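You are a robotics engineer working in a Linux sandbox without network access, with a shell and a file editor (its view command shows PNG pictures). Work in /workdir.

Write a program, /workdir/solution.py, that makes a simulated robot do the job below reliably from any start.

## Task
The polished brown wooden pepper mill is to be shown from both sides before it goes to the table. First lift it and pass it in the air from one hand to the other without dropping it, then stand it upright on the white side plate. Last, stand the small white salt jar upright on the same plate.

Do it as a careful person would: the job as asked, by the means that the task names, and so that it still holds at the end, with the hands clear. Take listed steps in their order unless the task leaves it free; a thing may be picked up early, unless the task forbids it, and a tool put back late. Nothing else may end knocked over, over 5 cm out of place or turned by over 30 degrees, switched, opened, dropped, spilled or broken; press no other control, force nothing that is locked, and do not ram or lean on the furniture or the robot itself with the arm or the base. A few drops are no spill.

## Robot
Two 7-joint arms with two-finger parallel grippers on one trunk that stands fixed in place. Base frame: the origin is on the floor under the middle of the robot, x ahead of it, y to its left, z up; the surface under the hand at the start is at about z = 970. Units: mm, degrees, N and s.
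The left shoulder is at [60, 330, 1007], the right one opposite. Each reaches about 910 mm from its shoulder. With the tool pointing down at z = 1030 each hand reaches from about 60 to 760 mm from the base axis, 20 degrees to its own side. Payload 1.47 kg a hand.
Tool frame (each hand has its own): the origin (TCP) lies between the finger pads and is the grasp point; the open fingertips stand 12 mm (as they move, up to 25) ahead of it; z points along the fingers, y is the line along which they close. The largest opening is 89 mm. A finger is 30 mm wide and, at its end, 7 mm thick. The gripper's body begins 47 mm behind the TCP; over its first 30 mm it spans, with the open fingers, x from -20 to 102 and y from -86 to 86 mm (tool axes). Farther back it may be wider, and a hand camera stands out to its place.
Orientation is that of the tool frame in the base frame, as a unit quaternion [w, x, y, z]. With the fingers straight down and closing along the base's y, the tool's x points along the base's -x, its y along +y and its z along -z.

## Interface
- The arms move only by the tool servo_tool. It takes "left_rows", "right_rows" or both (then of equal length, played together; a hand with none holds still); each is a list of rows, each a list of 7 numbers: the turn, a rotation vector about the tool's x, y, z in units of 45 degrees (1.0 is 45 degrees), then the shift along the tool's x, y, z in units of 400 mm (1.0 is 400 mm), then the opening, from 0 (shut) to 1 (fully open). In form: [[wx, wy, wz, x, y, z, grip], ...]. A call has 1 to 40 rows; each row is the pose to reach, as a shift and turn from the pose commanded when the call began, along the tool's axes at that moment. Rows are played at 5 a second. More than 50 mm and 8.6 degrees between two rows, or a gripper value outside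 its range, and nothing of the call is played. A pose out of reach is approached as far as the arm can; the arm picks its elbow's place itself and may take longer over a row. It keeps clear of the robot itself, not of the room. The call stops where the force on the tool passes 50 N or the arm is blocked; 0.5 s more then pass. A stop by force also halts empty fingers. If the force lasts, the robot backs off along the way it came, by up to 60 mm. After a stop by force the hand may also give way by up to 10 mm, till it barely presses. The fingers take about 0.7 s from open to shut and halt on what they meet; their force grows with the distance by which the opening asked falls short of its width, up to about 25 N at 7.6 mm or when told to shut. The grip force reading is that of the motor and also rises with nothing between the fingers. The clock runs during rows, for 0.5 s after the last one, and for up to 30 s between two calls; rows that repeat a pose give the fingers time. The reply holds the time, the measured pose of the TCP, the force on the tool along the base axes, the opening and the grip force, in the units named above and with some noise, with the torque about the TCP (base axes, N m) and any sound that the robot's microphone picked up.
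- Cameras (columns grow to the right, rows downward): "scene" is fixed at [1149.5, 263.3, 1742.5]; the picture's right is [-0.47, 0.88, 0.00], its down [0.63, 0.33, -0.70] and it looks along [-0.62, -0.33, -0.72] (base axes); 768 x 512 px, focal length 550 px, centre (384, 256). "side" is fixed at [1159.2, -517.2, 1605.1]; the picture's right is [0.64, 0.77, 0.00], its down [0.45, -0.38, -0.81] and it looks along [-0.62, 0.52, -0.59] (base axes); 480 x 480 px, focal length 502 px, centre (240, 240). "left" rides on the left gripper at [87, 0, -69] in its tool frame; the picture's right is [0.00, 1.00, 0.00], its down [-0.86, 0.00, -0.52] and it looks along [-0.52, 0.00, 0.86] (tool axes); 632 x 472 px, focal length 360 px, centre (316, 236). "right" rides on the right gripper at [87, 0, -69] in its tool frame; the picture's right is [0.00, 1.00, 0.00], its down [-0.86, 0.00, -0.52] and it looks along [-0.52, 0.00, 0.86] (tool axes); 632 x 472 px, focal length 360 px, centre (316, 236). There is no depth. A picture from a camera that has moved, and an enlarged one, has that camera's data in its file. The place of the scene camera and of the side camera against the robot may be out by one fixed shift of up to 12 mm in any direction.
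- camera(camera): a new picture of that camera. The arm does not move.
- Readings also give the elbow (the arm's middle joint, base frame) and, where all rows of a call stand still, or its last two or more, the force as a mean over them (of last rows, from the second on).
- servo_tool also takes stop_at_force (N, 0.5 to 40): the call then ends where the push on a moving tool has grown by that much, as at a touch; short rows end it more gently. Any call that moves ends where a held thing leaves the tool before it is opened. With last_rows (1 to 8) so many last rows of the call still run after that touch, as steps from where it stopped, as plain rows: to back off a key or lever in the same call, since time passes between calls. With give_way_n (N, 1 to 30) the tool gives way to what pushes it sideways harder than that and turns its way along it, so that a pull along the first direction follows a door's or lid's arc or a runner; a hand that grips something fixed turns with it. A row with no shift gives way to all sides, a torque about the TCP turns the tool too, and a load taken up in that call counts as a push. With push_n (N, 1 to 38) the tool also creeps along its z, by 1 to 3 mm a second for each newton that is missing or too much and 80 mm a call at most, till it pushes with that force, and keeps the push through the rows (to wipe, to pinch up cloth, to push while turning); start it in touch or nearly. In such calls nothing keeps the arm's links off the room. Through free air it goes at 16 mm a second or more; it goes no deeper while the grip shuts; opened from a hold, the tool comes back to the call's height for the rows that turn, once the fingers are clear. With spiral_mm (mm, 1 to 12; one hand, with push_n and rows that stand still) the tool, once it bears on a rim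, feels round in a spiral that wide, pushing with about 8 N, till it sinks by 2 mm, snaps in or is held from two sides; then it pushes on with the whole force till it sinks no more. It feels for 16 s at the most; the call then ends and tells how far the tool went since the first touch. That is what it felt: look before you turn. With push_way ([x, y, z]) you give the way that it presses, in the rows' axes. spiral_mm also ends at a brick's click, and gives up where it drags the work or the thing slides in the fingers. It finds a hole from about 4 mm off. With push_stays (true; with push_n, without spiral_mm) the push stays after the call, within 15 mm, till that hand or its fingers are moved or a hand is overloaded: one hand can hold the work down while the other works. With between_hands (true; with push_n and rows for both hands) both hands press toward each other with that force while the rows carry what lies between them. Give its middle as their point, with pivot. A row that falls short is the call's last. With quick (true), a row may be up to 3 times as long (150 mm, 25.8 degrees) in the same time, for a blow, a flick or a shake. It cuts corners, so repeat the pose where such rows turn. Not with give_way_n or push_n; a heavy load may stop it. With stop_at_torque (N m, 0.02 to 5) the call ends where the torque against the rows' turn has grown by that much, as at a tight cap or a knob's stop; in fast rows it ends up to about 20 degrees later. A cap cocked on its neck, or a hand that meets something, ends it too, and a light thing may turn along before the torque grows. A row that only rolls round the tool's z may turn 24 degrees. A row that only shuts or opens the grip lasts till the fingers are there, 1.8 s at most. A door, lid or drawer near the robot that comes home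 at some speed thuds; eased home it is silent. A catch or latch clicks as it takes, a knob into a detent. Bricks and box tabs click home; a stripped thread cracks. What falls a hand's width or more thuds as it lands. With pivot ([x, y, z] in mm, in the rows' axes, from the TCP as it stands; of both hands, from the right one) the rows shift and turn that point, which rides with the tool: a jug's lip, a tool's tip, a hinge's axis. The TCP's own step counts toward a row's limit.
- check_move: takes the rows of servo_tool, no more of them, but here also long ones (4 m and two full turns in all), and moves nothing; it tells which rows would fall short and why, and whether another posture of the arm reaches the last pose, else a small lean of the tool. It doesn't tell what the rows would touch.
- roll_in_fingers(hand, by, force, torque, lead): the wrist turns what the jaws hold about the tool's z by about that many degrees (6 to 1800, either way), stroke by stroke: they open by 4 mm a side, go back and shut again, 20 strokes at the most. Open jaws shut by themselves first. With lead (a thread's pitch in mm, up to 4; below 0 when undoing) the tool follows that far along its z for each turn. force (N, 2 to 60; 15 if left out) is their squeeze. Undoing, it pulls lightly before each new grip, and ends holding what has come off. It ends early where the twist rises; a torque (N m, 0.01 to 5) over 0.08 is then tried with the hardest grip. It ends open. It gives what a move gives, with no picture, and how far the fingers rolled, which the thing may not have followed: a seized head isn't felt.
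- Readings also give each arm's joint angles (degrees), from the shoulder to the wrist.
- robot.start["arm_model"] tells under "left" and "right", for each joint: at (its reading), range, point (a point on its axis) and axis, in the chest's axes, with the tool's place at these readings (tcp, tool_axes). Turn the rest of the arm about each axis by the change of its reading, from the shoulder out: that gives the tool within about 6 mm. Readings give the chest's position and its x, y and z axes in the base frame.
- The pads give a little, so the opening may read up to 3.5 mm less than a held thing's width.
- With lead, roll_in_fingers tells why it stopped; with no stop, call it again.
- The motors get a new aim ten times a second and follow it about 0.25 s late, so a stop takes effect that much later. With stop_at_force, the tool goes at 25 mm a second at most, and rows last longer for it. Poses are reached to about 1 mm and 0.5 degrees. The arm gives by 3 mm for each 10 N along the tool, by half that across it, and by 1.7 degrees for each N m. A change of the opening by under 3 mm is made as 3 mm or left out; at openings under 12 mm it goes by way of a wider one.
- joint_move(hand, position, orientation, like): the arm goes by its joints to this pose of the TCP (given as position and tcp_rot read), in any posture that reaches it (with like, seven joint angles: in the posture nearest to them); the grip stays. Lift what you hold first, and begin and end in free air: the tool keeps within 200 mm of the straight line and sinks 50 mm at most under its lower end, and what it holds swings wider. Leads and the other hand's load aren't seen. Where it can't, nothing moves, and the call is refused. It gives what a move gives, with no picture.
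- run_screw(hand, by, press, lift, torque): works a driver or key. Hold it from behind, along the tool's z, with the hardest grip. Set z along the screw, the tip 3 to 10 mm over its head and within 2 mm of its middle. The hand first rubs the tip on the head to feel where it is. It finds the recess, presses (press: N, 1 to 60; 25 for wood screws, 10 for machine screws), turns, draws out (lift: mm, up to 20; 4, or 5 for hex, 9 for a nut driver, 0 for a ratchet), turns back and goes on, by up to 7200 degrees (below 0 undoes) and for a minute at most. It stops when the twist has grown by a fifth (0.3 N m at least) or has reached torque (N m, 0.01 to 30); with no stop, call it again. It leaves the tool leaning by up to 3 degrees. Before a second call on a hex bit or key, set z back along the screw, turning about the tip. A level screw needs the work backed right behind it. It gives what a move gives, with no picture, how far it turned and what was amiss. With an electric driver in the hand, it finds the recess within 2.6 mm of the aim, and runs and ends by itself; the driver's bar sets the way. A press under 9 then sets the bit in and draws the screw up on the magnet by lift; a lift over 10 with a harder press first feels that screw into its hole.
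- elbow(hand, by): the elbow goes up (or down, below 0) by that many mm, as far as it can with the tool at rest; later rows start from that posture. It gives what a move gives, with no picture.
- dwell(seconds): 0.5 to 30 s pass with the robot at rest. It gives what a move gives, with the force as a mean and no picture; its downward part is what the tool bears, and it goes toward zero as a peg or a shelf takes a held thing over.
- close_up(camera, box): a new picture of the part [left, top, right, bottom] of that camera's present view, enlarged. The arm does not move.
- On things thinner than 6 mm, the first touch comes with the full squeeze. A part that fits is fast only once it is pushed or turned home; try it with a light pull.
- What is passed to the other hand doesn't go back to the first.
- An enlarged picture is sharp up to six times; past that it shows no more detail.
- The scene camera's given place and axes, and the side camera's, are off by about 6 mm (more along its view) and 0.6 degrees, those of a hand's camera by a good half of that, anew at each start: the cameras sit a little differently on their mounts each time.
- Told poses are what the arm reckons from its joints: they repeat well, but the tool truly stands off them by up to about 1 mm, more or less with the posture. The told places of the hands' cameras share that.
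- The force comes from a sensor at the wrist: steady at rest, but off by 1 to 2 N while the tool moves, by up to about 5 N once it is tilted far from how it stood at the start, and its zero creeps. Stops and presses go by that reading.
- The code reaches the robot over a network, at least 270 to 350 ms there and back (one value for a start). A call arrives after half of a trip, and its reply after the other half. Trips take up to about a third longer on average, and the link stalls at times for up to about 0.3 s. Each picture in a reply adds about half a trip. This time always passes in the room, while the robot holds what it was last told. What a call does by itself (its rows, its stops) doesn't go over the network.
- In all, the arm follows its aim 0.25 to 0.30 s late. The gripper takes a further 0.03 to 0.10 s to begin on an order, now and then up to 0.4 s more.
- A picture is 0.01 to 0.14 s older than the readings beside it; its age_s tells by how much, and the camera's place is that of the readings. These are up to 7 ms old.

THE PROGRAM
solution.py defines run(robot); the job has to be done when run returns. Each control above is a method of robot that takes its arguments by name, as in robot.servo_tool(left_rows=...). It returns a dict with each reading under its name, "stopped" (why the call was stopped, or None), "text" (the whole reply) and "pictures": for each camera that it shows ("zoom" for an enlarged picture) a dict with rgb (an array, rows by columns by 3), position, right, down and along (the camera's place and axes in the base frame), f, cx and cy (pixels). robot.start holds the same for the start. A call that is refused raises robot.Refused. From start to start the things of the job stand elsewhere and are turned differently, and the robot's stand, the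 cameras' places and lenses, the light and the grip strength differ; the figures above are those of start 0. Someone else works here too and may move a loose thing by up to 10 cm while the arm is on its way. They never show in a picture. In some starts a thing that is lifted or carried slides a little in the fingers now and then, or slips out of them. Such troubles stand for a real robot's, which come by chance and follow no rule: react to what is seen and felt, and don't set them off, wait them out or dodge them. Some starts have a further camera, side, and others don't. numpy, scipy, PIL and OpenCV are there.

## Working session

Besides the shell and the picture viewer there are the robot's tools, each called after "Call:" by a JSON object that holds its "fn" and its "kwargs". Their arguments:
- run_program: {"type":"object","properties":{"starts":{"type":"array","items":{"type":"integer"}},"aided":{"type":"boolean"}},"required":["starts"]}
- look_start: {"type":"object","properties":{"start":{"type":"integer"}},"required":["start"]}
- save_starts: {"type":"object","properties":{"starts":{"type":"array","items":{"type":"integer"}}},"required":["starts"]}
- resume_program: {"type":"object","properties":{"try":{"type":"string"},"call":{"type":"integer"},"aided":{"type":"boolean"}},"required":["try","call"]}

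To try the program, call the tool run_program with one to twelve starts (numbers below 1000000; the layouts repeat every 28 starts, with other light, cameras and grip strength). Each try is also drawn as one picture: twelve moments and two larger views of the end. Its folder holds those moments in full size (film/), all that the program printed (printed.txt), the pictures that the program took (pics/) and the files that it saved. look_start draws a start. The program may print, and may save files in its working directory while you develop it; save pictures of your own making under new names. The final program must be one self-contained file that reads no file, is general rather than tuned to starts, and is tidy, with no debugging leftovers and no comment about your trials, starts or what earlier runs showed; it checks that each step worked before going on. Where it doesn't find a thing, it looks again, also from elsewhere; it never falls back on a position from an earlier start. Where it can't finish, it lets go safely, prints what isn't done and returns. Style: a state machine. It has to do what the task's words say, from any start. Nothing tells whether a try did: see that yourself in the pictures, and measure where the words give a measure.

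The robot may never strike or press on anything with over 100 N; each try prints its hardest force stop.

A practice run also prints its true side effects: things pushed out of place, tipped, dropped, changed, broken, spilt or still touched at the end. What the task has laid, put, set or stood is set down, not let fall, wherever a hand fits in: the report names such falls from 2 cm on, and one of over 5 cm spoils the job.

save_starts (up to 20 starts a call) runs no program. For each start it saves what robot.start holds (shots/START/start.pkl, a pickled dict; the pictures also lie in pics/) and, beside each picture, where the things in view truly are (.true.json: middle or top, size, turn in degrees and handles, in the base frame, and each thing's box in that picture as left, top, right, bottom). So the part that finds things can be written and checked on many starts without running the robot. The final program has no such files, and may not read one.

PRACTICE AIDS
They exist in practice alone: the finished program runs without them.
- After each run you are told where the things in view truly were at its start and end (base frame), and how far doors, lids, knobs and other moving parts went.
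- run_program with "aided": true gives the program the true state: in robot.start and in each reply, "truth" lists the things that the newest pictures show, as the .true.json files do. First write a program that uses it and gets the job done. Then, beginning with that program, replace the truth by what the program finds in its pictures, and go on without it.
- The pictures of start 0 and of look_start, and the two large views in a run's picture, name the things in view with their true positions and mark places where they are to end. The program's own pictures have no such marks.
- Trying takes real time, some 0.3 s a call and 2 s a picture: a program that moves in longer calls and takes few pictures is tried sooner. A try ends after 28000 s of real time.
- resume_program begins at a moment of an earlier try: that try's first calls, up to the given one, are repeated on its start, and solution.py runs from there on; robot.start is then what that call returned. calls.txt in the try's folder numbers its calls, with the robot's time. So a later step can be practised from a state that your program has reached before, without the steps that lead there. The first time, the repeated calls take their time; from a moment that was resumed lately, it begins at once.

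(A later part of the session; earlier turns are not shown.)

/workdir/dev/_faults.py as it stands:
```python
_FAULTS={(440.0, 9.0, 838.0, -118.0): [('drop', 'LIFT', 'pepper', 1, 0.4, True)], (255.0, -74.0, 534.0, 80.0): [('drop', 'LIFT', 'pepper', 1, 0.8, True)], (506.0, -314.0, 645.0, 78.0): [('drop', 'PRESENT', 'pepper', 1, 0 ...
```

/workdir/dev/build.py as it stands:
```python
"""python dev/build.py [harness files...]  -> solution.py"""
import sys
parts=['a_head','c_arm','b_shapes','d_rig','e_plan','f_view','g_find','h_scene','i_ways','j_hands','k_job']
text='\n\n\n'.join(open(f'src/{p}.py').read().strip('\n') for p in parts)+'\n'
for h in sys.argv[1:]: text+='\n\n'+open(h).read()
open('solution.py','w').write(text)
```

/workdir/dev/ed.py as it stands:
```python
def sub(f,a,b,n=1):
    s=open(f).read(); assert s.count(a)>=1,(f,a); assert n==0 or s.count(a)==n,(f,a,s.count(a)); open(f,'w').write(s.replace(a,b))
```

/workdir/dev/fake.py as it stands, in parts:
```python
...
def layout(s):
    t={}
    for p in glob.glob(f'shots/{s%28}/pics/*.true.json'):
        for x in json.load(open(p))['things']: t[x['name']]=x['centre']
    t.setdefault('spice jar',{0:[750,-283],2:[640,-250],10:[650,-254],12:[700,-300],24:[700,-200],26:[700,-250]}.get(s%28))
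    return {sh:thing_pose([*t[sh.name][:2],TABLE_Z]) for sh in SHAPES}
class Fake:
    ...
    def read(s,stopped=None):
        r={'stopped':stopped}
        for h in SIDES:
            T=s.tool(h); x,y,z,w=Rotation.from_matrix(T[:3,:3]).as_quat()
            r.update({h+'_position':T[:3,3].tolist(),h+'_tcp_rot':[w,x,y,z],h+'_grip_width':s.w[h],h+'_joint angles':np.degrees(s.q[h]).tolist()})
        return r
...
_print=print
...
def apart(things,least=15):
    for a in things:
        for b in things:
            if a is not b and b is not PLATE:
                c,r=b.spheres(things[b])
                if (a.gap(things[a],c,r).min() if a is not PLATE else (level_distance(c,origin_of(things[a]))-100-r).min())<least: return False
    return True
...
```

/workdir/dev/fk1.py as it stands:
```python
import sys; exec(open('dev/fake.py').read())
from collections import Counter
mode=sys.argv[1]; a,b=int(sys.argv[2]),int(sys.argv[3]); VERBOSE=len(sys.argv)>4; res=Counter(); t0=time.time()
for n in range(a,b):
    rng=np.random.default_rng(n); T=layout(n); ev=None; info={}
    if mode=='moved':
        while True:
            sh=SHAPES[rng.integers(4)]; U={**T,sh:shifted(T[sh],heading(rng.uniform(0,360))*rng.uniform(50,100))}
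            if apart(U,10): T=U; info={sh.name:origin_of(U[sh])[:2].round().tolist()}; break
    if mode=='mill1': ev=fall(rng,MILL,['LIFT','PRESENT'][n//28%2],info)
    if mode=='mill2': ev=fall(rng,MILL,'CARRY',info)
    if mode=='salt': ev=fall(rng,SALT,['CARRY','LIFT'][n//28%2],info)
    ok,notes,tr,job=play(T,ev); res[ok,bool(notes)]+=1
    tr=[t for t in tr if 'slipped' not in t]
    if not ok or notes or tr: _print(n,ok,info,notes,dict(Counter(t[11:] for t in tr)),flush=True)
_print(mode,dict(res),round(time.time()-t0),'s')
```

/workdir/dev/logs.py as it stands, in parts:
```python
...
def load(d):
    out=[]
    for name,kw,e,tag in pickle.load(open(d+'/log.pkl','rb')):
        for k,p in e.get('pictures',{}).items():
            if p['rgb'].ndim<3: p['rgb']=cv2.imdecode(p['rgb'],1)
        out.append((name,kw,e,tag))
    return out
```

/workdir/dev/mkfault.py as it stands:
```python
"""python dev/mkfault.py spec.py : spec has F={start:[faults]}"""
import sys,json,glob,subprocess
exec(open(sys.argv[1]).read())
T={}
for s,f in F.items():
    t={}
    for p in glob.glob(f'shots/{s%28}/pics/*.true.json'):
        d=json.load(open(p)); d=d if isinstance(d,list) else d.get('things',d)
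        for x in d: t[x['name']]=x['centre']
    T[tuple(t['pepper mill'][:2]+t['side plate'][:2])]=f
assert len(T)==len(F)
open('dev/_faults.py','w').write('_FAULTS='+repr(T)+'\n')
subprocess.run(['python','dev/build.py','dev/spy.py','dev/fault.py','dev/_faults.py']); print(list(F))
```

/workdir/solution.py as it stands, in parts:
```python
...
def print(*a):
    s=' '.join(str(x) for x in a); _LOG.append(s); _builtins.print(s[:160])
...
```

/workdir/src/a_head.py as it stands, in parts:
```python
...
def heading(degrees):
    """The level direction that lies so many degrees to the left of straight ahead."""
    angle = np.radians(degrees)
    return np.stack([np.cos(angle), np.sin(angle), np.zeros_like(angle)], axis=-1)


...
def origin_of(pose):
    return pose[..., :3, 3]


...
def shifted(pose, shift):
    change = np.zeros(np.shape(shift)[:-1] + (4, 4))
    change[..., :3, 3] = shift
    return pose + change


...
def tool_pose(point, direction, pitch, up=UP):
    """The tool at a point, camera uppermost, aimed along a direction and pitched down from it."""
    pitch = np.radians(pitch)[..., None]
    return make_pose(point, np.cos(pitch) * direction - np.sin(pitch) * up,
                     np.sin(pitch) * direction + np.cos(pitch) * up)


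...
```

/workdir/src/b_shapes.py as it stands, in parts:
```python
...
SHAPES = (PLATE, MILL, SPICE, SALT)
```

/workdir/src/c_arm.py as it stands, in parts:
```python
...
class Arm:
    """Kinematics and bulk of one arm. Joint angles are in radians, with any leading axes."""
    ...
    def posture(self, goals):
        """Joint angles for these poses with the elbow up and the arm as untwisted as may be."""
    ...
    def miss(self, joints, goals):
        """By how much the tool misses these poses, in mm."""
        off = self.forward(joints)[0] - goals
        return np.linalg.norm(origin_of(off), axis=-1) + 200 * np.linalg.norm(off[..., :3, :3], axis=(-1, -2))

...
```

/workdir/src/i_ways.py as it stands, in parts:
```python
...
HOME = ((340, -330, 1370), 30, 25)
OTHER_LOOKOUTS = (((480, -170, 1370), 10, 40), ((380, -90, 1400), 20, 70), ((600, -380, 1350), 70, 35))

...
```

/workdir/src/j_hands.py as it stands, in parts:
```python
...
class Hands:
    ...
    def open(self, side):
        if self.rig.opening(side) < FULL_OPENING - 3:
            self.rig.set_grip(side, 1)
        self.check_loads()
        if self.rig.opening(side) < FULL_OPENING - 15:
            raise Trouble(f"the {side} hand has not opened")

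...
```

```bash
cd /workdir && cat dev/fake.py | head -90; cat > /tmp/lk.py <<'E'
import sys; exec(open('dev/fake.py').read())
import pickle
st=pickle.load(open('shots/0/start.pkl','rb'))
arm=Arm(st,'right')
def lk(place,inward,pitch): return tool_pose(np.array(place,float),heading(inward),pitch)
for L in [HOME,((480,-170,1370),10,40),((380,-90,1400),20,70),((600,-380,1350),70,35),((400,-120,1290),25,65),((380,-140,1300),25,60),((520,-330,1280),50,30),((520,-380,1280),45,30),((560,-300,1280),45,35),((330,-330,1280),30,65),((540,-260,1290),40,45),((600,-330,1280),35,40)]:
    p=lk(*L); q=arm.posture(p[None]); _print(L,np.degrees(q).round()[0].tolist(),arm.miss(q,p[None]).round(1))
E
python /tmp/lk.py
```

```text
"""Kinematic stand-in for the robot, with perfect sight: tests planning and logic offline."""
import pickle,glob,json,sys,time,subprocess
parts=['a_head','c_arm','b_shapes','d_rig','e_plan','f_view','g_find','h_scene','i_ways','j_hands','k_job']
for p in parts: exec(compile(open(f'src/{p}.py').read(),p,'exec'))
START=pickle.load(open('shots/0/start.pkl','rb')); START['pictures']={}
def layout(s):
    t={}
    for p in glob.glob(f'shots/{s%28}/pics/*.true.json'):
        for x in json.load(open(p))['things']: t[x['name']]=x['centre']
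    t.setdefault('spice jar',{0:[750,-283],2:[640,-250],10:[650,-254],12:[700,-300],24:[700,-200],26:[700,-250]}.get(s%28))
    return {sh:thing_pose([*t[sh.name][:2],TABLE_Z]) for sh in SHAPES}
class Fake:
    class Refused(Exception): pass
    def __init__(s,things):
        s.true=dict(things); s.start=dict(START); s.arms={h:Arm(START,h) for h in SIDES}
        s.q={h:np.radians(START[h+'_joint angles']) for h in SIDES}; s.w={h:89. for h in SIDES}; s.att={}; s.notes=[]; s.state=''; s.event=None; s.rows=0
    def tool(s,h): return s.arms[h].forward(s.q[h])[0]
    def read(s,stopped=None):
        r={'stopped':stopped}
        for h in SIDES:
            T=s.tool(h); x,y,z,w=Rotation.from_matrix(T[:3,:3]).as_quat()
            r.update({h+'_position':T[:3,3].tolist(),h+'_tcp_rot':[w,x,y,z],h+'_grip_width':s.w[h],h+'_joint angles':np.degrees(s.q[h]).tolist()})
        return r
    def dwell(s,seconds): return s.read()
    def lowest(s,sh):
        P=s.true[sh]; a=axis_of(P); sn=np.sqrt(max(0,1-a[2]**2))
        return min(origin_of(P)[2]+h*a[2]-r*sn for h,r in zip([0,*sh.heights],[sh.radii[0],*sh.radii]))
    def ground(s,sh):
        d=level_distance(origin_of(s.true[sh]),origin_of(s.true[PLATE])); return TABLE_Z+(PLATE.top_at(d) if d<100 else 0)
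    def note(s,t):
        t=f'{s.state}:{t}'
        if t not in s.notes: s.notes.append(t)
    def servo_tool(s,left_rows=None,right_rows=None,stop_at_force=None):
        h='left' if left_rows else 'right'; rows=np.array(left_rows or right_rows); T0=s.tool(h); arm=s.arms[h]
        assert len(rows)<=40; d=np.diff(np.vstack([np.zeros(7),rows]),axis=0); assert np.linalg.norm(d[:,3:6],axis=1).max()*400<50.5
        R=Rotation.from_rotvec(np.vstack([np.zeros(3),rows[:,:3]*45]),degrees=True); assert np.degrees((R[:-1].inv()*R[1:]).magnitude()).max()<8.6
        for k,r in enumerate(rows):
            s.rows+=1
            G=np.eye(4); G[:3,:3]=Rotation.from_rotvec(r[:3]*45,degrees=True).as_matrix(); G[:3,3]=r[3:6]*400; G=T0@G
            s.q[h]=arm.follow(s.q[h],np.stack([G,G]))[-1]; T=s.tool(h)
            if arm.miss(s.q[h],G)>8: s.note('short')
            if r[6]<.1 and h not in s.att and s.w[h]>0:
                s.w[h]=0.
                for sh in (MILL,SALT):
                    P=s.true[sh]; o=origin_of(T)-origin_of(P); al=o@axis_of(P)
                    if 0<al<sh.height and np.linalg.norm(o-al*axis_of(P))<20: s.att[h]=(sh,np.linalg.inv(T)@P); s.w[h]=sh.width_at(al)
            if r[6]>.1:
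                s.w[h]=89.*r[6]
                if h in s.att:
                    sh=s.att.pop(h)[0]
                    if OTHER[h] not in s.att and s.lowest(sh)-s.ground(sh)>5: s.note('dropped')
            c,rad=arm.spheres(s.q[h],s.w[h])
            if (c[7:,2]-rad[7:]).min()<TABLE_Z: s.note('table')
            c2,r2=s.arms[OTHER[h]].spheres(s.q[OTHER[h]],s.w[OTHER[h]])
            if (cdist(c,c2)-rad[:,None]-r2).min()<-2: s.note('arms')
            for sh,P in s.true.items():
                near=np.linalg.norm(origin_of(T)-sh.middle(P))<sh.height/2+25 and sh in(MILL,SALT)
                if not near and sh.gap(P,c,rad).min()<-1: s.note('hits '+sh.name)
            if h in s.att:
                sh,ih=s.att[h]; s.true[sh]=T@ih; lc,lr=sh.spheres(s.true[sh])
                for o,P in s.true.items():
                    if o not in(sh,PLATE) and o.gap(P,lc,lr).min()<-3: s.note('load hits '+o.name)
                if s.lowest(sh)<s.ground(sh)-.5 and stop_at_force: return s.read('the force on the tool changed by as much as was asked')
                if s.lowest(sh)<TABLE_Z-4: s.note('load in table')
                if s.event and s.event(s,h,sh,k/len(rows)): s.event=None; s.att.pop(h); s.w[h]=0.; return s.read('left the tool')
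        return s.read()
FAKE=None; VERBOSE=False; TROUBLES=[]
Rig.pictures=lambda self:{}
Scene.sight=lambda self,shape,thorough:Sighting(FAKE.true[shape],1.5,3.)
def _inspect(self,side):
    l=self.loads[side]; l.in_hand=self.between_jaws(side,FAKE.true[l.shape])
Scene.inspect_load=_inspect
_print=print
def print(*a):
    TROUBLES.append(' '.join(map(str,a)))
    if VERBOSE: _print(*a)
for _s in State:
    if _s is not State.END:
        def _mk(old,nm):
            def f(self):
                FAKE.state=nm
                if VERBOSE: _print('==',nm,self.hold and (self.hold.shape.name,self.hold.side,self.hold.grip),{h:np.degrees(FAKE.q[h]).round().astype(int).tolist() for h in SIDES})
                return old(self)
            return f
        setattr(Job,_s.name.lower(),_mk(getattr(Job,_s.name.lower()),_s.name))
def play(things,event=None):
    global FAKE
    FAKE=Fake(things); FAKE.start.update(FAKE.read()); FAKE.event=event; TROUBLES.clear(); job=Job(FAKE); job.run()
    return TROUBLES[-1].startswith('Done'),FAKE.notes,list(TROUBLES[:-1]),job
def apart(things,least=15):
((340, -330, 1370), 30, 25) [3.0, -59.0, -13.0, 122.0, 28.0, 64.0, -39.0] [0.]
((480, -170, 1370), 10, 40) [21.0, -27.0, 3.0, 99.0, -11.0, 60.0, 16.0] [0.]
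((380, -90, 1400), 20, 70) [43.0, 12.0, -2.0, 23.0, -9.0, 126.0, 16.0] [0.5]
((600, -380, 1350), 70, 35) [-35.0, 37.0, 22.0, 21.0, 47.0, 112.0, -64.0] [2.7]
((400, -120, 1290), 25, 65) [33.0, -24.0, 1.0, 95.0, -3.0, 84.0, 8.0] [0.]
((380, -140, 1300), 25, 60) [31.0, -32.0, 1.0, 101.0, -3.0, 81.0, 7.0] [0.]
((520, -330, 1280), 50, 30) [-12.0, -21.0, -9.0, 108.0, 55.0, 75.0, -78.0] [0.]
((520, -380, 1280), 45, 30) [-19.0, -19.0, -9.0, 107.0, 56.0, 76.0, -79.0] [0.]
((560, -300, 1280), 45, 35) [-5.0, -17.0, -7.0, 104.0, 47.0, 65.0, -67.0] [0.]
((330, -330, 1280), 30, 65) [-5.0, -43.0, -5.0, 107.0, 12.0, 96.0, -36.0] [0.]
((540, -260, 1290), 40, 45) [3.0, -19.0, -5.0, 100.0, 30.0, 66.0, -47.0] [0.]
((600, -330, 1280), 35, 40) [-8.0, -10.0, -4.0, 96.0, 39.0, 61.0, -56.0] [0.]
```

```bash
cd /workdir && python - <<'E'
import sys; sys.path.insert(0,'dev')
from ed import sub
sub('src/i_ways.py','OTHER_LOOKOUTS = (((480, -170, 1370), 10, 40), ((380, -90, 1400), 20, 70), ((600, -380, 1350), 70, 35))','OTHER_LOOKOUTS = (((480, -170, 1370), 10, 40), ((380, -140, 1300), 25, 60), ((560, -300, 1280), 45, 35))')
E
cat > dev/f2.py <<'E'
F={12:[('lie','pepper',(70,-60),'APPROACH',1)],
   13:[('lie','pepper',(-30,40),'GRASP',1)],
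   14:[('lie','pepper',(40,-50),'GRASP',2)],
   15:[('lie','salt',(60,-70),'APPROACH',1)],
   16:[('lie','salt',(20,15),'GRASP',1)],
   17:[('lie','side',(-70,60),'CARRY',1,'pepper')],
   18:[('lie','side',(30,-20),'SET_DOWN',1,'pepper')],
   19:[('slide','PRESENT','pepper',15,12)],
   20:[('slide','CARRY','pepper',15,-12),('slide','CARRY','salt',8,12)],
   21:[('blind','salt','SURVEY',5)],
   22:[('blind','side',None,4),('noside',)],
   23:[('grip',{'pepper':3}),('noside',)]}
E
python dev/mkfault.py dev/f2.py
```

```text
[12, 13, 14, 15, 16, 17, 18, 19, 20, 21, 22, 23]
```

Call:
{"fn": "run_program", "kwargs": {"starts": [12,13,14,15,16,17,18,19,20,21,22,23], "aided": true}}

```text
start 12: the program ran to its end; ended at 176 s after 104 calls; force stops 0; side effects: none; picture: runs/014_start12/film.png
truly, at the start (base frame, mm): pepper mill middle [527.0, -149.0, 1060.0], turned -143.0 degrees; side plate middle [635.0, 304.0, 980.0], turned 56.0 degrees; salt jar middle [649.0, -130.0, 1013.0], turned 23.0 degrees
truly, at the end (base frame, mm): pepper mill middle [631.0, 269.0, 1066.0], turned -171.0 degrees; side plate middle [635.0, 304.0, 980.0], turned 56.0 degrees; salt jar middle [602.0, 336.0, 1019.0], turned 47.0 degrees; lid middle [602.0, 336.0, 1058.0], turned 47.0 degrees
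FAULTS [('lie', 'pepper', (70, -60), 'APPROACH', 1)]
Done: the pepper mill was passed, and it stands on the plate with the salt jar.

start 13: the program ran to its end; ended at 185 s after 110 calls; force stops 0; side effects: none; picture: runs/014_start13/film.png
truly, at the start (base frame, mm): pepper mill middle [371.0, -61.0, 1060.0], turned 35.0 degrees; side plate middle [618.0, 113.0, 980.0], turned 117.0 degrees; salt jar middle [339.0, 72.0, 1013.0], turned -49.0 degrees; lid middle [339.0, 72.0, 1051.0], turned -49.0 degrees; lid middle [535.0, -271.0, 1064.0], turned -45.0 degrees; spice jar middle [535.0, -271.0, 1020.0], turned -45.0 degrees
truly, at the end (base frame, mm): pepper mill middle [622.0, 78.0, 1066.0], turned 18.0 degrees; side plate middle [618.0, 113.0, 980.0], turned 117.0 degrees; salt jar middle [604.0, 143.0, 1019.0], turned -11.0 degrees; lid middle [535.0, -271.0, 1064.0], turned -45.0 degrees; spice jar middle [535.0, -271.0, 1020.0], turned -45.0 degrees; lid middle [604.0, 143.0, 1058.0], turned -11.0 degrees
FAULTS [('lie', 'pepper', (-30, 40), 'GRASP', 1)]
Done: the pepper mill was passed, and it stands on the plate with the salt jar.

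start 14: the program ran to its end; ended at 178 s after 115 calls; force stops 0; side effects: none; picture: runs/014_start14/film.png
truly, at the start (base frame, mm): pepper mill middle [299.0, -63.0, 1060.0], turned 171.0 degrees; side plate middle [714.0, 40.0, 980.0], turned 42.0 degrees; salt jar middle [523.0, 281.0, 1013.0], turned 61.0 degrees; lid middle [504.0, -108.0, 1064.0], turned -45.0 degrees; spice jar middle [504.0, -108.0, 1020.0], turned -45.0 degrees; lid middle [523.0, 281.0, 1051.0], turned 61.0 degrees
truly, at the end (base frame, mm): pepper mill middle [749.0, 24.0, 1066.0], turned -142.0 degrees; side plate middle [714.0, 40.0, 980.0], turned 42.0 degrees; salt jar middle [688.0, 65.0, 1019.0], turned 76.0 degrees; lid middle [504.0, -108.0, 1064.0], turned -45.0 degrees; spice jar middle [504.0, -108.0, 1020.0], turned -45.0 degrees
truly, parts that move: island drawer slides from 0 (shut) to 410 (open) mm: 0 at the start, 0 to 0 on the way, 0 at the end
FAULTS [('lie', 'pepper', (40, -50), 'GRASP', 2)]
Done: the pepper mill was passed, and it stands on the plate with the salt jar.

start 15: the program ran to its end; ended at 170 s after 104 calls; force stops 0; side effects: none; picture: runs/014_start15/film.png
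truly, at the start (base frame, mm): pepper mill middle [385.0, -167.0, 1060.0], turned -33.0 degrees; side plate middle [512.0, 89.0, 980.0], turned -42.0 degrees; salt jar middle [510.0, 336.0, 1013.0], turned -6.0 degrees; lid middle [560.0, -93.0, 1064.0], turned -45.0 degrees; spice jar middle [560.0, -93.0, 1020.0], turned -45.0 degrees; lid middle [510.0, 336.0, 1051.0], turned -6.0 degrees
truly, at the end (base frame, mm): pepper mill middle [528.0, 118.0, 1066.0], turned -68.0 degrees; side plate middle [512.0, 89.0, 980.0], turned -42.0 degrees; salt jar middle [491.0, 59.0, 1019.0], turned -20.0 degrees; lid middle [491.0, 59.0, 1058.0], turned -20.0 degrees; lid middle [560.0, -93.0, 1064.0], turned -45.0 degrees
truly, parts that move: island drawer slides from 0 (shut) to 410 (open) mm: 0 at the start, 0 to 0 on the way, 0 at the end
FAULTS [('lie', 'salt', (60, -70), 'APPROACH', 1)]
Done: the pepper mill was passed, and it stands on the plate with the salt jar.

start 16: the program ran to its end; ended at 164 s after 110 calls; force stops 0; side effects: none; picture: runs/014_start16/film.png
truly, at the start (base frame, mm): pepper mill middle [489.0, 214.0, 1060.0], turned 132.0 degrees; side plate middle [595.0, 101.0, 980.0], turned -137.0 degrees; salt jar middle [315.0, 72.0, 1013.0], turned -55.0 degrees; lid middle [315.0, 72.0, 1051.0], turned -55.0 degrees; lid middle [702.0, -104.0, 1064.0], turned -45.0 degrees; spice jar middle [702.0, -104.0, 1020.0], turned -45.0 degrees
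truly, at the end (base frame, mm): pepper mill middle [596.0, 63.0, 1066.0], turned 48.0 degrees; side plate middle [595.0, 101.0, 980.0], turned -137.0 degrees; salt jar middle [574.0, 131.0, 1019.0], turned -16.0 degrees; lid middle [574.0, 131.0, 1058.0], turned -16.0 degrees
FAULTS [('lie', 'salt', (20, 15), 'GRASP', 1)]
Done: the pepper mill was passed, and it stands on the plate with the salt jar.

start 17: the program ran to its end; ended at 162 s after 103 calls; force stops 0; side effects: none; picture: runs/014_start17/film.png
truly, at the start (base frame, mm): pepper mill middle [490.0, 127.0, 1060.0], turned 46.0 degrees; side plate middle [771.0, 66.0, 980.0], turned 34.0 degrees; salt jar middle [361.0, -184.0, 1013.0], turned -8.0 degrees; lid middle [361.0, -184.0, 1051.0], turned -8.0 degrees; lid middle [591.0, -195.0, 1064.0], turned -45.0 degrees; spice jar middle [591.0, -195.0, 1020.0], turned -45.0 degrees
truly, at the end (base frame, mm): pepper mill middle [803.0, 48.0, 1066.0], turned 99.0 degrees; side plate middle [771.0, 66.0, 980.0], turned 34.0 degrees; salt jar middle [739.0, 86.0, 1019.0], turned 45.0 degrees; lid middle [591.0, -195.0, 1064.0], turned -45.0 degrees
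truly, parts that move: island drawer slides from 0 (shut) to 410 (open) mm: 0 at the start, 0 to 0 on the way, 0 at the end
FAULTS [('lie', 'side', (-70, 60), 'CARRY', 1, 'pepper')]
Done: the pepper mill was passed, and it stands on the plate with the salt jar.

start 18: the program ran to its end; ended at 188 s after 112 calls; force stops 0; side effects: none; picture: runs/014_start18/film.png
truly, at the start (base frame, mm): pepper mill middle [545.0, 69.0, 1060.0], turned 90.0 degrees; side plate middle [785.0, -154.0, 980.0], turned -96.0 degrees; salt jar middle [540.0, 242.0, 1013.0], turned -145.0 degrees; lid middle [540.0, 242.0, 1051.0], turned -145.0 degrees; lid middle [595.0, -170.0, 1064.0], turned -90.0 degrees; spice jar middle [595.0, -170.0, 1020.0], turned -90.0 degrees
truly, at the end (base frame, mm): pepper mill middle [807.0, -122.0, 1066.0], turned 14.0 degrees; side plate middle [786.0, -155.0, 980.0], turned -96.0 degrees; salt jar middle [772.0, -191.0, 1019.0], turned -155.0 degrees; lid middle [595.0, -170.0, 1064.0], turned -90.0 degrees
FAULTS [('lie', 'side', (30, -20), 'SET_DOWN', 1, 'pepper')]
Done: the pepper mill was passed, and it stands on the plate with the salt jar.

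start 19: the program ran to its end; ended at 163 s after 103 calls; force stops 0; side effects: none; picture: runs/014_start19/film.png
truly, at the start (base frame, mm): pepper mill middle [383.0, -155.0, 1060.0], turned -135.0 degrees; side plate middle [726.0, 116.0, 980.0], turned 26.0 degrees; salt jar middle [470.0, -40.0, 1013.0], turned 60.0 degrees; lid middle [470.0, -40.0, 1051.0], turned 60.0 degrees; lid middle [504.0, -107.0, 1064.0], turned -45.0 degrees; spice jar middle [504.0, -107.0, 1020.0], turned -45.0 degrees
truly, at the end (base frame, mm): pepper mill middle [741.0, 80.0, 1066.0], turned -63.0 degrees; side plate middle [726.0, 116.0, 980.0], turned 26.0 degrees; salt jar middle [710.0, 143.0, 1019.0], turned 72.0 degrees; lid middle [504.0, -107.0, 1064.0], turned -45.0 degrees
truly, parts that move: island drawer slides from 0 (shut) to 410 (open) mm: 0 at the start, 0 to 0 on the way, 0 at the end
FAULTS [('slide', 'PRESENT', 'pepper', 15, 12)]
Done: the pepper mill was passed, and it stands on the plate with the salt jar.

start 20: the program ran to its end; ended at 170 s after 108 calls; force stops 0; side effects: none; picture: runs/014_start20/film.png
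truly, at the start (base frame, mm): pepper mill middle [463.0, 114.0, 1060.0], turned 147.0 degrees; side plate middle [723.0, -7.0, 980.0], turned -137.0 degrees; salt jar middle [622.0, 160.0, 1013.0], turned 38.0 degrees; lid middle [622.0, 160.0, 1051.0], turned 38.0 degrees; lid middle [615.0, -219.0, 1064.0], turned -45.0 degrees; spice jar middle [615.0, -219.0, 1020.0], turned -45.0 degrees
truly, at the end (base frame, mm): pepper mill middle [742.0, 30.0, 1066.0], turned 39.0 degrees; side plate middle [723.0, -8.0, 980.0], turned -137.0 degrees; salt jar middle [702.0, -35.0, 1019.0], turned 39.0 degrees; lid middle [615.0, -219.0, 1064.0], turned -45.0 degrees
FAULTS [('slide', 'CARRY', 'pepper', 15, -12), ('slide', 'CARRY', 'salt', 8, 12)]
Done: the pepper mill was passed, and it stands on the plate with the salt jar.

start 21: the program ran to its end; ended at 194 s after 128 calls; force stops 0; side effects: none; picture: runs/014_start21/film.png
truly, at the start (base frame, mm): pepper mill middle [611.0, 92.0, 1060.0], turned -50.0 degrees; side plate middle [742.0, -38.0, 980.0], turned 133.0 degrees; salt jar middle [377.0, 178.0, 1013.0], turned 97.0 degrees; lid middle [377.0, 178.0, 1051.0], turned 97.0 degrees; lid middle [570.0, -103.0, 1064.0], turned -45.0 degrees; spice jar middle [570.0, -103.0, 1020.0], turned -45.0 degrees
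truly, at the end (base frame, mm): pepper mill middle [782.0, -57.0, 1066.0], turned 34.0 degrees; side plate middle [742.0, -38.0, 980.0], turned 133.0 degrees; salt jar middle [716.0, -19.0, 1019.0], turned 155.0 degrees; lid middle [570.0, -103.0, 1064.0], turned -45.0 degrees
truly, parts that move: island drawer slides from 0 (shut) to 410 (open) mm: 0 at the start, 0 to 0 on the way, 0 at the end
FAULTS [('blind', 'salt', 'SURVEY', 5)]
Done: the pepper mill was passed, and it stands on the plate with the salt jar.

start 22: the program ran to its end; ended at 178 s after 103 calls; force stops 0; side effects: none; picture: runs/014_start22/film.png
truly, at the start (base frame, mm): pepper mill middle [548.0, 186.0, 1060.0], turned 137.0 degrees; side plate middle [831.0, -46.0, 980.0], turned -54.0 degrees; salt jar middle [556.0, -6.0, 1013.0], turned 139.0 degrees; lid middle [556.0, -6.0, 1051.0], turned 139.0 degrees; lid middle [672.0, -134.0, 1064.0], turned -45.0 degrees; spice jar middle [672.0, -134.0, 1020.0], turned -45.0 degrees
truly, at the end (base frame, mm): pepper mill middle [847.0, -78.0, 1066.0], turned 37.0 degrees; side plate middle [831.0, -46.0, 980.0], turned -54.0 degrees; salt jar middle [799.0, -28.0, 1019.0], turned 161.0 degrees
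FAULTS [('blind', 'side', None, 4), ('noside',)]
Done: the pepper mill was passed, and it stands on the plate with the salt jar.

start 23: the program ran to its end; ended at 156 s after 83 calls; force stops 0; side effects: none; picture: runs/014_start23/film.png
truly, at the start (base frame, mm): pepper mill middle [359.0, -125.0, 1060.0], turned 132.0 degrees; side plate middle [701.0, -1.0, 980.0], turned -120.0 degrees; salt jar middle [464.0, -83.0, 1013.0], turned 95.0 degrees; lid middle [464.0, -83.0, 1051.0], turned 95.0 degrees; lid middle [561.0, -95.0, 1064.0], turned -45.0 degrees; spice jar middle [561.0, -95.0, 1020.0], turned -45.0 degrees
truly, at the end (base frame, mm): pepper mill middle [733.0, -23.0, 1066.0], turned -11.0 degrees; side plate middle [701.0, -1.0, 980.0], turned -120.0 degrees; salt jar middle [671.0, 16.0, 1019.0], turned 114.0 degrees; lid middle [561.0, -95.0, 1064.0], turned -45.0 degrees
FAULTS [('grip', {'pepper': 3}), ('noside',)]
Done: the pepper mill was passed, and it stands on the plate with the salt jar.
```

```bash
cd /workdir && for s in 14 18 19 20; do echo "#### $s"; grep -E "^==|FAULT|NEWS|inhand|stop=the|heard" runs/014_start$s/dbg.txt | cut -c1-190 | sed 's/Grip(height=//; s/cost=.*flipped=False)//' ; done | head -230
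```

```text
#### 14
FAULTS [('lie', 'pepper', (40, -50), 'GRASP', 2)]
   NEWS side plate
   NEWS pepper mill
   NEWS spice jar
   NEWS salt jar
== SURVEY #0 t=0.0 None
== CHOOSE #6 t=12.7 None
== APPROACH #6 t=12.7 ('pepper mill', 'right', 142, pitch=45, short=3, )
== GRASP #11 t=19.1 ('pepper mill', 'right', 142, pitch=45, short=3, )
   FAULT moved pepper
   NEWS pepper mill
== CHOOSE #23 t=34.7 ('pepper mill', 'right', 142, pitch=45, short=3, )
== APPROACH #23 t=34.7 ('pepper mill', 'right', 142, pitch=45, short=3, )
== GRASP #28 t=38.6 ('pepper mill', 'right', 142, pitch=45, short=3, )
== LIFT #40 t=52.6 ('pepper mill', 'right', 142, pitch=45, short=3, )
== PRESENT #41 t=55.7 ('pepper mill', 'right', 142, pitch=45, short=3, )
   inhand pepper mill ev 1.47 shift [-0.3, -1.2, -2.0] swing 0.0 tilt 0.4 truth-diff [2.0, 1.0, -3.0] tilt 0 1.3s
== TAKE_OVER #46 t=59.1 ('pepper mill', 'right', 142, pitch=45, short=3, )
   inhand pepper mill ev 1.26 shift [0.0, 0.0, 3.6] swing 0.0 tilt 0.4 truth-diff [1.0, 1.0, 0.0] tilt 0 1.3s
== LET_GO #53 t=74.1 ('pepper mill', 'right', 142, pitch=45, short=3, )
== CARRY #57 t=83.3 ('pepper mill', 'left', 78, pitch=18, short=3, )
   inhand pepper mill ev 1.41 shift [1.3, -1.0, 4.5] swing 0.0 tilt 0.2 truth-diff [-0.0, -1.0, 6.0] tilt 0 1.3s
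== SET_DOWN #62 t=88.6 ('pepper mill', 'left', 78, pitch=18, short=3, )
   inhand pepper mill ev 1.26 shift [0.2, -0.1, 2.1] swing 0.0 tilt 0.2 truth-diff [-0.0, -1.0, 7.0] tilt 0 1.2s
== SURVEY #72 t=114.8 ('pepper mill', 'left', 78, pitch=18, short=3, )
== CHOOSE #77 t=118.7 ('pepper mill', 'left', 78, pitch=18, short=3, )
== APPROACH #77 t=118.7 ('salt jar', 'left', 50, pitch=35, short=4, )
== GRASP #82 t=124.5 ('salt jar', 'left', 50, pitch=35, short=4, )
== LIFT #94 t=139.5 ('salt jar', 'left', 50, pitch=35, short=4, )
== CARRY #95 t=142.6 ('salt jar', 'left', 50, pitch=35, short=4, )
   inhand salt jar ev 0.72 shift [-0.7, 0.3, 2.6] swing 0.0 tilt 0.4 truth-diff [-2.0, 0.0, 4.0] tilt 0 1.2s
== SET_DOWN #100 t=147.1 ('salt jar', 'left', 50, pitch=35, short=4, )
   inhand salt jar ev 0.26 shift [1.0, -0.4, 2.2] swing 0.2 tilt 0.1 truth-diff [-1.0, 0.0, 7.0] tilt 0 1.2s
== SURVEY #110 t=172.5 ('salt jar', 'left', 50, pitch=35, short=4, )
== CHOOSE #115 t=175.7 ('salt jar', 'left', 50, pitch=35, short=4, )
#### 18
FAULTS [('lie', 'side', (30, -20), 'SET_DOWN', 1, 'pepper')]
   NEWS side plate
   NEWS pepper mill
   NEWS spice jar
   NEWS salt jar
== SURVEY #0 t=0.0 None
== CHOOSE #6 t=12.5 None
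== APPROACH #6 t=12.5 ('pepper mill', 'left', 142, pitch=45, short=3, )
== GRASP #11 t=19.3 ('pepper mill', 'left', 142, pitch=45, short=3, )
== LIFT #23 t=33.8 ('pepper mill', 'left', 142, pitch=45, short=3, )
== PRESENT #24 t=36.8 ('pepper mill', 'left', 142, pitch=45, short=3, )
   inhand pepper mill ev 0.97 shift [-0.4, 1.7, -1.2] swing 0.0 tilt 0.2 truth-diff [0.0, -0.0, -1.0] tilt 0 0.9s
== TAKE_OVER #29 t=39.5 ('pepper mill', 'left', 142, pitch=45, short=3, )
   inhand pepper mill ev 0.96 shift [-0.7, 2.7, 0.6] swing 0.0 tilt 0.2 truth-diff [-1.0, 2.0, -1.0] tilt 0 0.9s
== LET_GO #36 t=54.1 ('pepper mill', 'left', 142, pitch=45, short=3, )
== CARRY #40 t=63.3 ('pepper mill', 'right', 78, pitch=18, short=3, )
   inhand pepper mill ev 0.79 shift [-0.2, -0.1, 0.2] swing 0.0 tilt 0.3 truth-diff [1.0, 1.0, -0.0] tilt 0 1.3s
== SET_DOWN #45 t=68.5 ('pepper mill', 'right', 78, pitch=18, short=3, )
   FAULT moved side
   NEWS side plate
   inhand pepper mill ev 1.02 shift [-0.5, -0.4, 1.1] swing 0.0 tilt 0.2 truth-diff [1.0, 1.0, 1.0] tilt 1 1.2s
== LIFT #53 t=85.4 ('pepper mill', 'right', 78, pitch=18, short=3, )
== CARRY #54 t=92.2 ('pepper mill', 'right', 78, pitch=18, short=3, )
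   inhand pepper mill ev 0.93 shift [-0.5, -0.9, 0.7] swing 0.0 tilt 0.0 truth-diff [-0.0, -0.0, 2.0] tilt 1 1.2s
== SET_DOWN #59 t=95.6 ('pepper mill', 'right', 78, pitch=18, short=3, )
   inhand pepper mill ev 1.05 shift [-0.2, -0.4, 0.9] swing 0.0 tilt 0.2 truth-diff [-0.0, -0.0, 3.0] tilt 0 1.1s
== SURVEY #69 t=121.1 ('pepper mill', 'right', 78, pitch=18, short=3, )
== CHOOSE #74 t=125.0 ('pepper mill', 'right', 78, pitch=18, short=3, )
== APPROACH #74 t=125.0 ('salt jar', 'right', 50, pitch=35, short=4, )
== GRASP #79 t=132.7 ('salt jar', 'right', 50, pitch=35, short=4, )
== LIFT #91 t=147.6 ('salt jar', 'right', 50, pitch=35, short=4, )
== CARRY #92 t=150.6 ('salt jar', 'right', 50, pitch=35, short=4, )
   inhand salt jar ev 0.78 shift [0.3, 0.4, -1.6] swing 0.0 tilt 0.5 truth-diff [0.0, -1.0, 1.0] tilt 1 1.3s
== SET_DOWN #97 t=156.4 ('salt jar', 'right', 50, pitch=35, short=4, )
   inhand salt jar ev 0.39 shift [-0.6, -0.8, 1.6] swing 4.0 tilt 4.1 truth-diff [-1.0, -1.0, 2.0] tilt 0 1.2s
== SURVEY #107 t=182.2 ('salt jar', 'right', 50, pitch=35, short=4, )
== CHOOSE #112 t=185.7 ('salt jar', 'right', 50, pitch=35, short=4, )
#### 19
FAULTS [('slide', 'PRESENT', 'pepper', 15, 12)]
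   NEWS side plate
   NEWS pepper mill
   NEWS spice jar
   NEWS salt jar
== SURVEY #0 t=0.0 None
== CHOOSE #6 t=12.9 None
== APPROACH #6 t=12.9 ('pepper mill', 'right', 142, pitch=45, short=3, )
== GRASP #11 t=19.2 ('pepper mill', 'right', 142, pitch=45, short=3, )
== LIFT #23 t=33.3 ('pepper mill', 'right', 142, pitch=45, short=3, )
   FAULT slide PRESENT pepper 15 12
== PRESENT #24 t=36.4 ('pepper mill', 'right', 142, pitch=45, short=3, )
   inhand pepper mill ev 1.08 shift [-5.3, -9.2, -4.8] swing 11.0 tilt 11.0 truth-diff [-1.0, -2.0, 11.0] tilt 12 1.1s
== PRESENT #29 t=38.6 ('pepper mill', 'right', 142, pitch=45, short=3, )
   inhand pepper mill ev 1.18 shift [-0.4, -0.6, -4.4] swing 0.0 tilt 0.1 truth-diff [-2.0, -4.0, 5.0] tilt 1 1.1s
== TAKE_OVER #34 t=44.0 ('pepper mill', 'right', 142, pitch=45, short=3, )
   inhand pepper mill ev 1.09 shift [0.9, 1.6, -4.6] swing 0.0 tilt 0.1 truth-diff [-1.0, -3.0, 0.0] tilt 1 1.2s
== LET_GO #41 t=59.1 ('pepper mill', 'right', 142, pitch=45, short=3, )
== CARRY #45 t=67.5 ('pepper mill', 'left', 78, pitch=18, short=3, )
   inhand pepper mill ev 1.54 shift [-0.4, 0.4, 0.4] swing 0.0 tilt 0.3 truth-diff [1.0, -2.0, 0.0] tilt 1 1.4s
== SET_DOWN #50 t=74.0 ('pepper mill', 'left', 78, pitch=18, short=3, )
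   inhand pepper mill ev 1.32 shift [-0.0, 0.0, 1.4] swing 0.0 tilt 0.1 truth-diff [1.0, -2.0, 2.0] tilt 1 1.3s
== SURVEY #60 t=99.5 ('pepper mill', 'left', 78, pitch=18, short=3, )
== CHOOSE #65 t=103.0 ('pepper mill', 'left', 78, pitch=18, short=3, )
== APPROACH #65 t=103.0 ('salt jar', 'left', 50, pitch=35, short=4, )
== GRASP #70 t=109.5 ('salt jar', 'left', 50, pitch=35, short=4, )
== LIFT #82 t=124.4 ('salt jar', 'left', 50, pitch=35, short=4, )
== CARRY #83 t=127.5 ('salt jar', 'left', 50, pitch=35, short=4, )
   inhand salt jar ev 0.58 shift [0.0, -0.0, -0.1] swing 2.9 tilt 2.9 truth-diff [0.0, -0.0, 1.0] tilt 0 1.1s
== SET_DOWN #88 t=132.2 ('salt jar', 'left', 50, pitch=35, short=4, )
   inhand salt jar ev 0.31 shift [0.2, -0.4, -0.6] swing 0.1 tilt 0.4 truth-diff [1.0, -0.0, 0.0] tilt 3 0.8s
== SURVEY #98 t=157.2 ('salt jar', 'left', 50, pitch=35, short=4, )
== CHOOSE #103 t=160.5 ('salt jar', 'left', 50, pitch=35, short=4, )
#### 20
FAULTS [('slide', 'CARRY', 'pepper', 15, -12), ('slide', 'CARRY', 'salt', 8, 12)]
   NEWS side plate
   NEWS pepper mill
   NEWS spice jar
   NEWS salt jar
== SURVEY #0 t=0.0 None
== CHOOSE #6 t=12.3 None
== APPROACH #6 t=12.3 ('pepper mill', 'left', 142, pitch=45, short=3, )
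== GRASP #11 t=18.5 ('pepper mill', 'left', 142, pitch=45, short=3, )
== LIFT #23 t=31.9 ('pepper mill', 'left', 142, pitch=45, short=3, )
== PRESENT #24 t=35.0 ('pepper mill', 'left', 142, pitch=45, short=3, )
   inhand pepper mill ev 1.56 shift [-0.8, 1.3, -0.7] swing 0.0 tilt 0.1 truth-diff [-3.0, 5.0, -1.0] tilt 0 1.2s
== TAKE_OVER #29 t=37.2 ('pepper mill', 'left', 142, pitch=45, short=3, )
   inhand pepper mill ev 1.09 shift [0.7, -1.2, -3.8] swing 0.0 tilt 0.1 truth-diff [-2.0, 5.0, -5.0] tilt 0 1.3s
== LET_GO #36 t=51.7 ('pepper mill', 'left', 142, pitch=45, short=3, )
   FAULT slide CARRY pepper 15 -12
== CARRY #40 t=60.3 ('pepper mill', 'right', 78, pitch=18, short=3, )
   inhand pepper mill ev 1.22 shift [-9.3, 0.1, -5.6] swing 10.0 tilt 10.2 truth-diff [-0.0, 0.0, 5.0] tilt 12 1.3s
== CARRY #45 t=68.9 ('pepper mill', 'right', 78, pitch=18, short=3, )
   inhand pepper mill ev 1.38 shift [0.6, 0.3, -1.4] swing 0.0 tilt 0.2 truth-diff [1.0, -1.0, 4.0] tilt 2 1.4s
== SET_DOWN #50 t=76.5 ('pepper mill', 'right', 78, pitch=18, short=3, )
   inhand pepper mill ev 1.05 shift [0.6, 0.3, -1.3] swing 0.0 tilt 0.1 truth-diff [1.0, 0.0, 3.0] tilt 1 1.7s
== SURVEY #60 t=101.5 ('pepper mill', 'right', 78, pitch=18, short=3, )
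== CHOOSE #65 t=105.6 ('pepper mill', 'right', 78, pitch=18, short=3, )
== APPROACH #65 t=105.6 ('salt jar', 'right', 50, pitch=45, short=4, )
== GRASP #70 t=112.8 ('salt jar', 'right', 50, pitch=45, short=4, )
== LIFT #82 t=126.8 ('salt jar', 'right', 50, pitch=45, short=4, )
   FAULT slide CARRY salt 8 12
== CARRY #83 t=129.9 ('salt jar', 'right', 50, pitch=45, short=4, )
   inhand salt jar ev 0.58 shift [-2.9, -1.3, -7.1] swing 10.0 tilt 9.9 truth-diff [1.0, 0.0, 3.0] tilt 12 1.0s
== CARRY #88 t=134.1 ('salt jar', 'right', 50, pitch=45, short=4, )
   inhand salt jar ev 0.44 shift [0.6, 0.9, -2.2] swing 2.8 tilt 3.0 truth-diff [0.0, 1.0, 1.0] tilt 2 1.1s
== SET_DOWN #93 t=140.6 ('salt jar', 'right', 50, pitch=45, short=4, )
   inhand salt jar ev 0.18 shift [0.0, 0.0, 0.4] swing 1.1 tilt 1.0 truth-diff [0.0, 1.0, 1.0] tilt 1 0.8s
== SURVEY #103 t=164.7 ('salt jar', 'right', 50, pitch=45, short=4, )
== CHOOSE #108 t=168.2 ('salt jar', 'right', 50, pitch=45, short=4, )
```

```bash
cd /workdir && sed -n 90,120p dev/fake.py; python - <<'E'
import sys; sys.path.insert(0,'dev')
from ed import sub
sub('dev/fk1.py',"    if mode=='mill1':","""    if mode=='mixed':
        while True:
            U={sh:shifted(layout(rng.integers(28))[sh],heading(rng.uniform(0,360))*rng.uniform(0,25)) for sh in SHAPES}
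            if apart(U,20): T=U; info={sh.name:origin_of(U[sh])[:2].round().tolist() for sh in SHAPES}; break
    if mode=='mill1':""")
E
(OMP_NUM_THREADS=1 OPENBLAS_NUM_THREADS=1 timeout 560 python dev/fk1.py moved 0 60 > /tmp/a.txt 2>&1 &  OMP_NUM_THREADS=1 OPENBLAS_NUM_THREADS=1 timeout 560 python dev/fk1.py mixed 0 60 > /tmp/b.txt 2>&1; wait); cat /tmp/a.txt /tmp/b.txt
```

```text
def apart(things,least=15):
    for a in things:
        for b in things:
            if a is not b and b is not PLATE:
                c,r=b.spheres(things[b])
                if (a.gap(things[a],c,r).min() if a is not PLATE else (level_distance(c,origin_of(things[a]))-100-r).min())<least: return False
    return True
def lying(sh,mid,az):
    ax=heading(float(az)); return thing_pose(np.array([*mid[:2],TABLE_Z+sh.radius])-ax*sh.height/2,ax)
def fall(rng,shape,state,info):
    at=rng.uniform(.1,.9)
    def ev(f,h,sh,share):
        if sh is shape and f.state==state and share>at:
            for _ in range(200):
                az=rng.uniform(-180,180); mid=origin_of(f.true[sh])+heading(az)*sh.height*.6+np.append(rng.normal(0,30,2),0)
                P=lying(sh,mid,az)
                if apart({**{k:v for k,v in f.true.items() if not(k is MILL and sh is SALT)},sh:P},3) and mid[0]>250: break
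            f.true[sh]=P; info.update(mid=mid[:2].round().tolist(),az=round(az)); return True
    return ev
moved {(True, False): 60} 362 s
mixed {(True, False): 60} 363 s
```

```bash
cd /workdir && python dev/build.py && awk 'length>108 {print FILENAME": "FNR": "length}' src/*.py; python - <<'E'
import ast,re,collections
src=open('solution.py').read(); t=ast.parse(src)
defs=set()
for n in ast.walk(t):
    if isinstance(n,(ast.FunctionDef,ast.ClassDef)): defs.add(n.name)
    if isinstance(n,ast.Name) and isinstance(n.ctx,ast.Store): defs.add(n.id)
    if isinstance(n,ast.Attribute) and isinstance(n.ctx,ast.Store): defs.add(n.attr)
    if isinstance(n,ast.arg): defs.add(n.arg)
    if isinstance(n,ast.alias): defs.add(n.asname or n.name)
used=collections.Counter()
for n in ast.walk(t):
    if isinstance(n,ast.Name) and isinstance(n.ctx,ast.Load): used[n.id]+=1
    if isinstance(n,ast.Attribute) and isinstance(n.ctx,ast.Load): used[n.attr]+=1
print(sorted(d for d in defs if not used[d]))
for f in ast.walk(t):
    if isinstance(f,ast.FunctionDef):
        st={n.id for n in ast.walk(f) if isinstance(n,ast.Name) and isinstance(n.ctx,ast.Store)}|{a.arg for a in f.args.args}
        ld={n.id for n in ast.walk(f) if isinstance(n,ast.Name) and isinstance(n.ctx,ast.Load)}
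        u=st-ld-{'_','self'}
        if u: print(f.name,u)
E
```

```text
src/b_shapes.py: 28: 111
src/b_shapes.py: 47: 116
src/b_shapes.py: 62: 110
src/b_shapes.py: 89: 109
src/c_arm.py: 99: 110
src/e_plan.py: 41: 112
src/e_plan.py: 84: 111
src/e_plan.py: 113: 125
src/e_plan.py: 114: 109
src/f_view.py: 52: 121
src/f_view.py: 62: 124
src/g_find.py: 25: 114
src/h_scene.py: 38: 114
src/h_scene.py: 52: 111
src/i_ways.py: 132: 109
src/i_ways.py: 152: 110
src/i_ways.py: 181: 111
src/i_ways.py: 190: 109
src/i_ways.py: 191: 120
src/j_hands.py: 71: 109
['_', '__init__', 'approach', 'carry', 'choose', 'give_up', 'grasp', 'present', 'search', 'set_down', 'survey', 'take_over']
```

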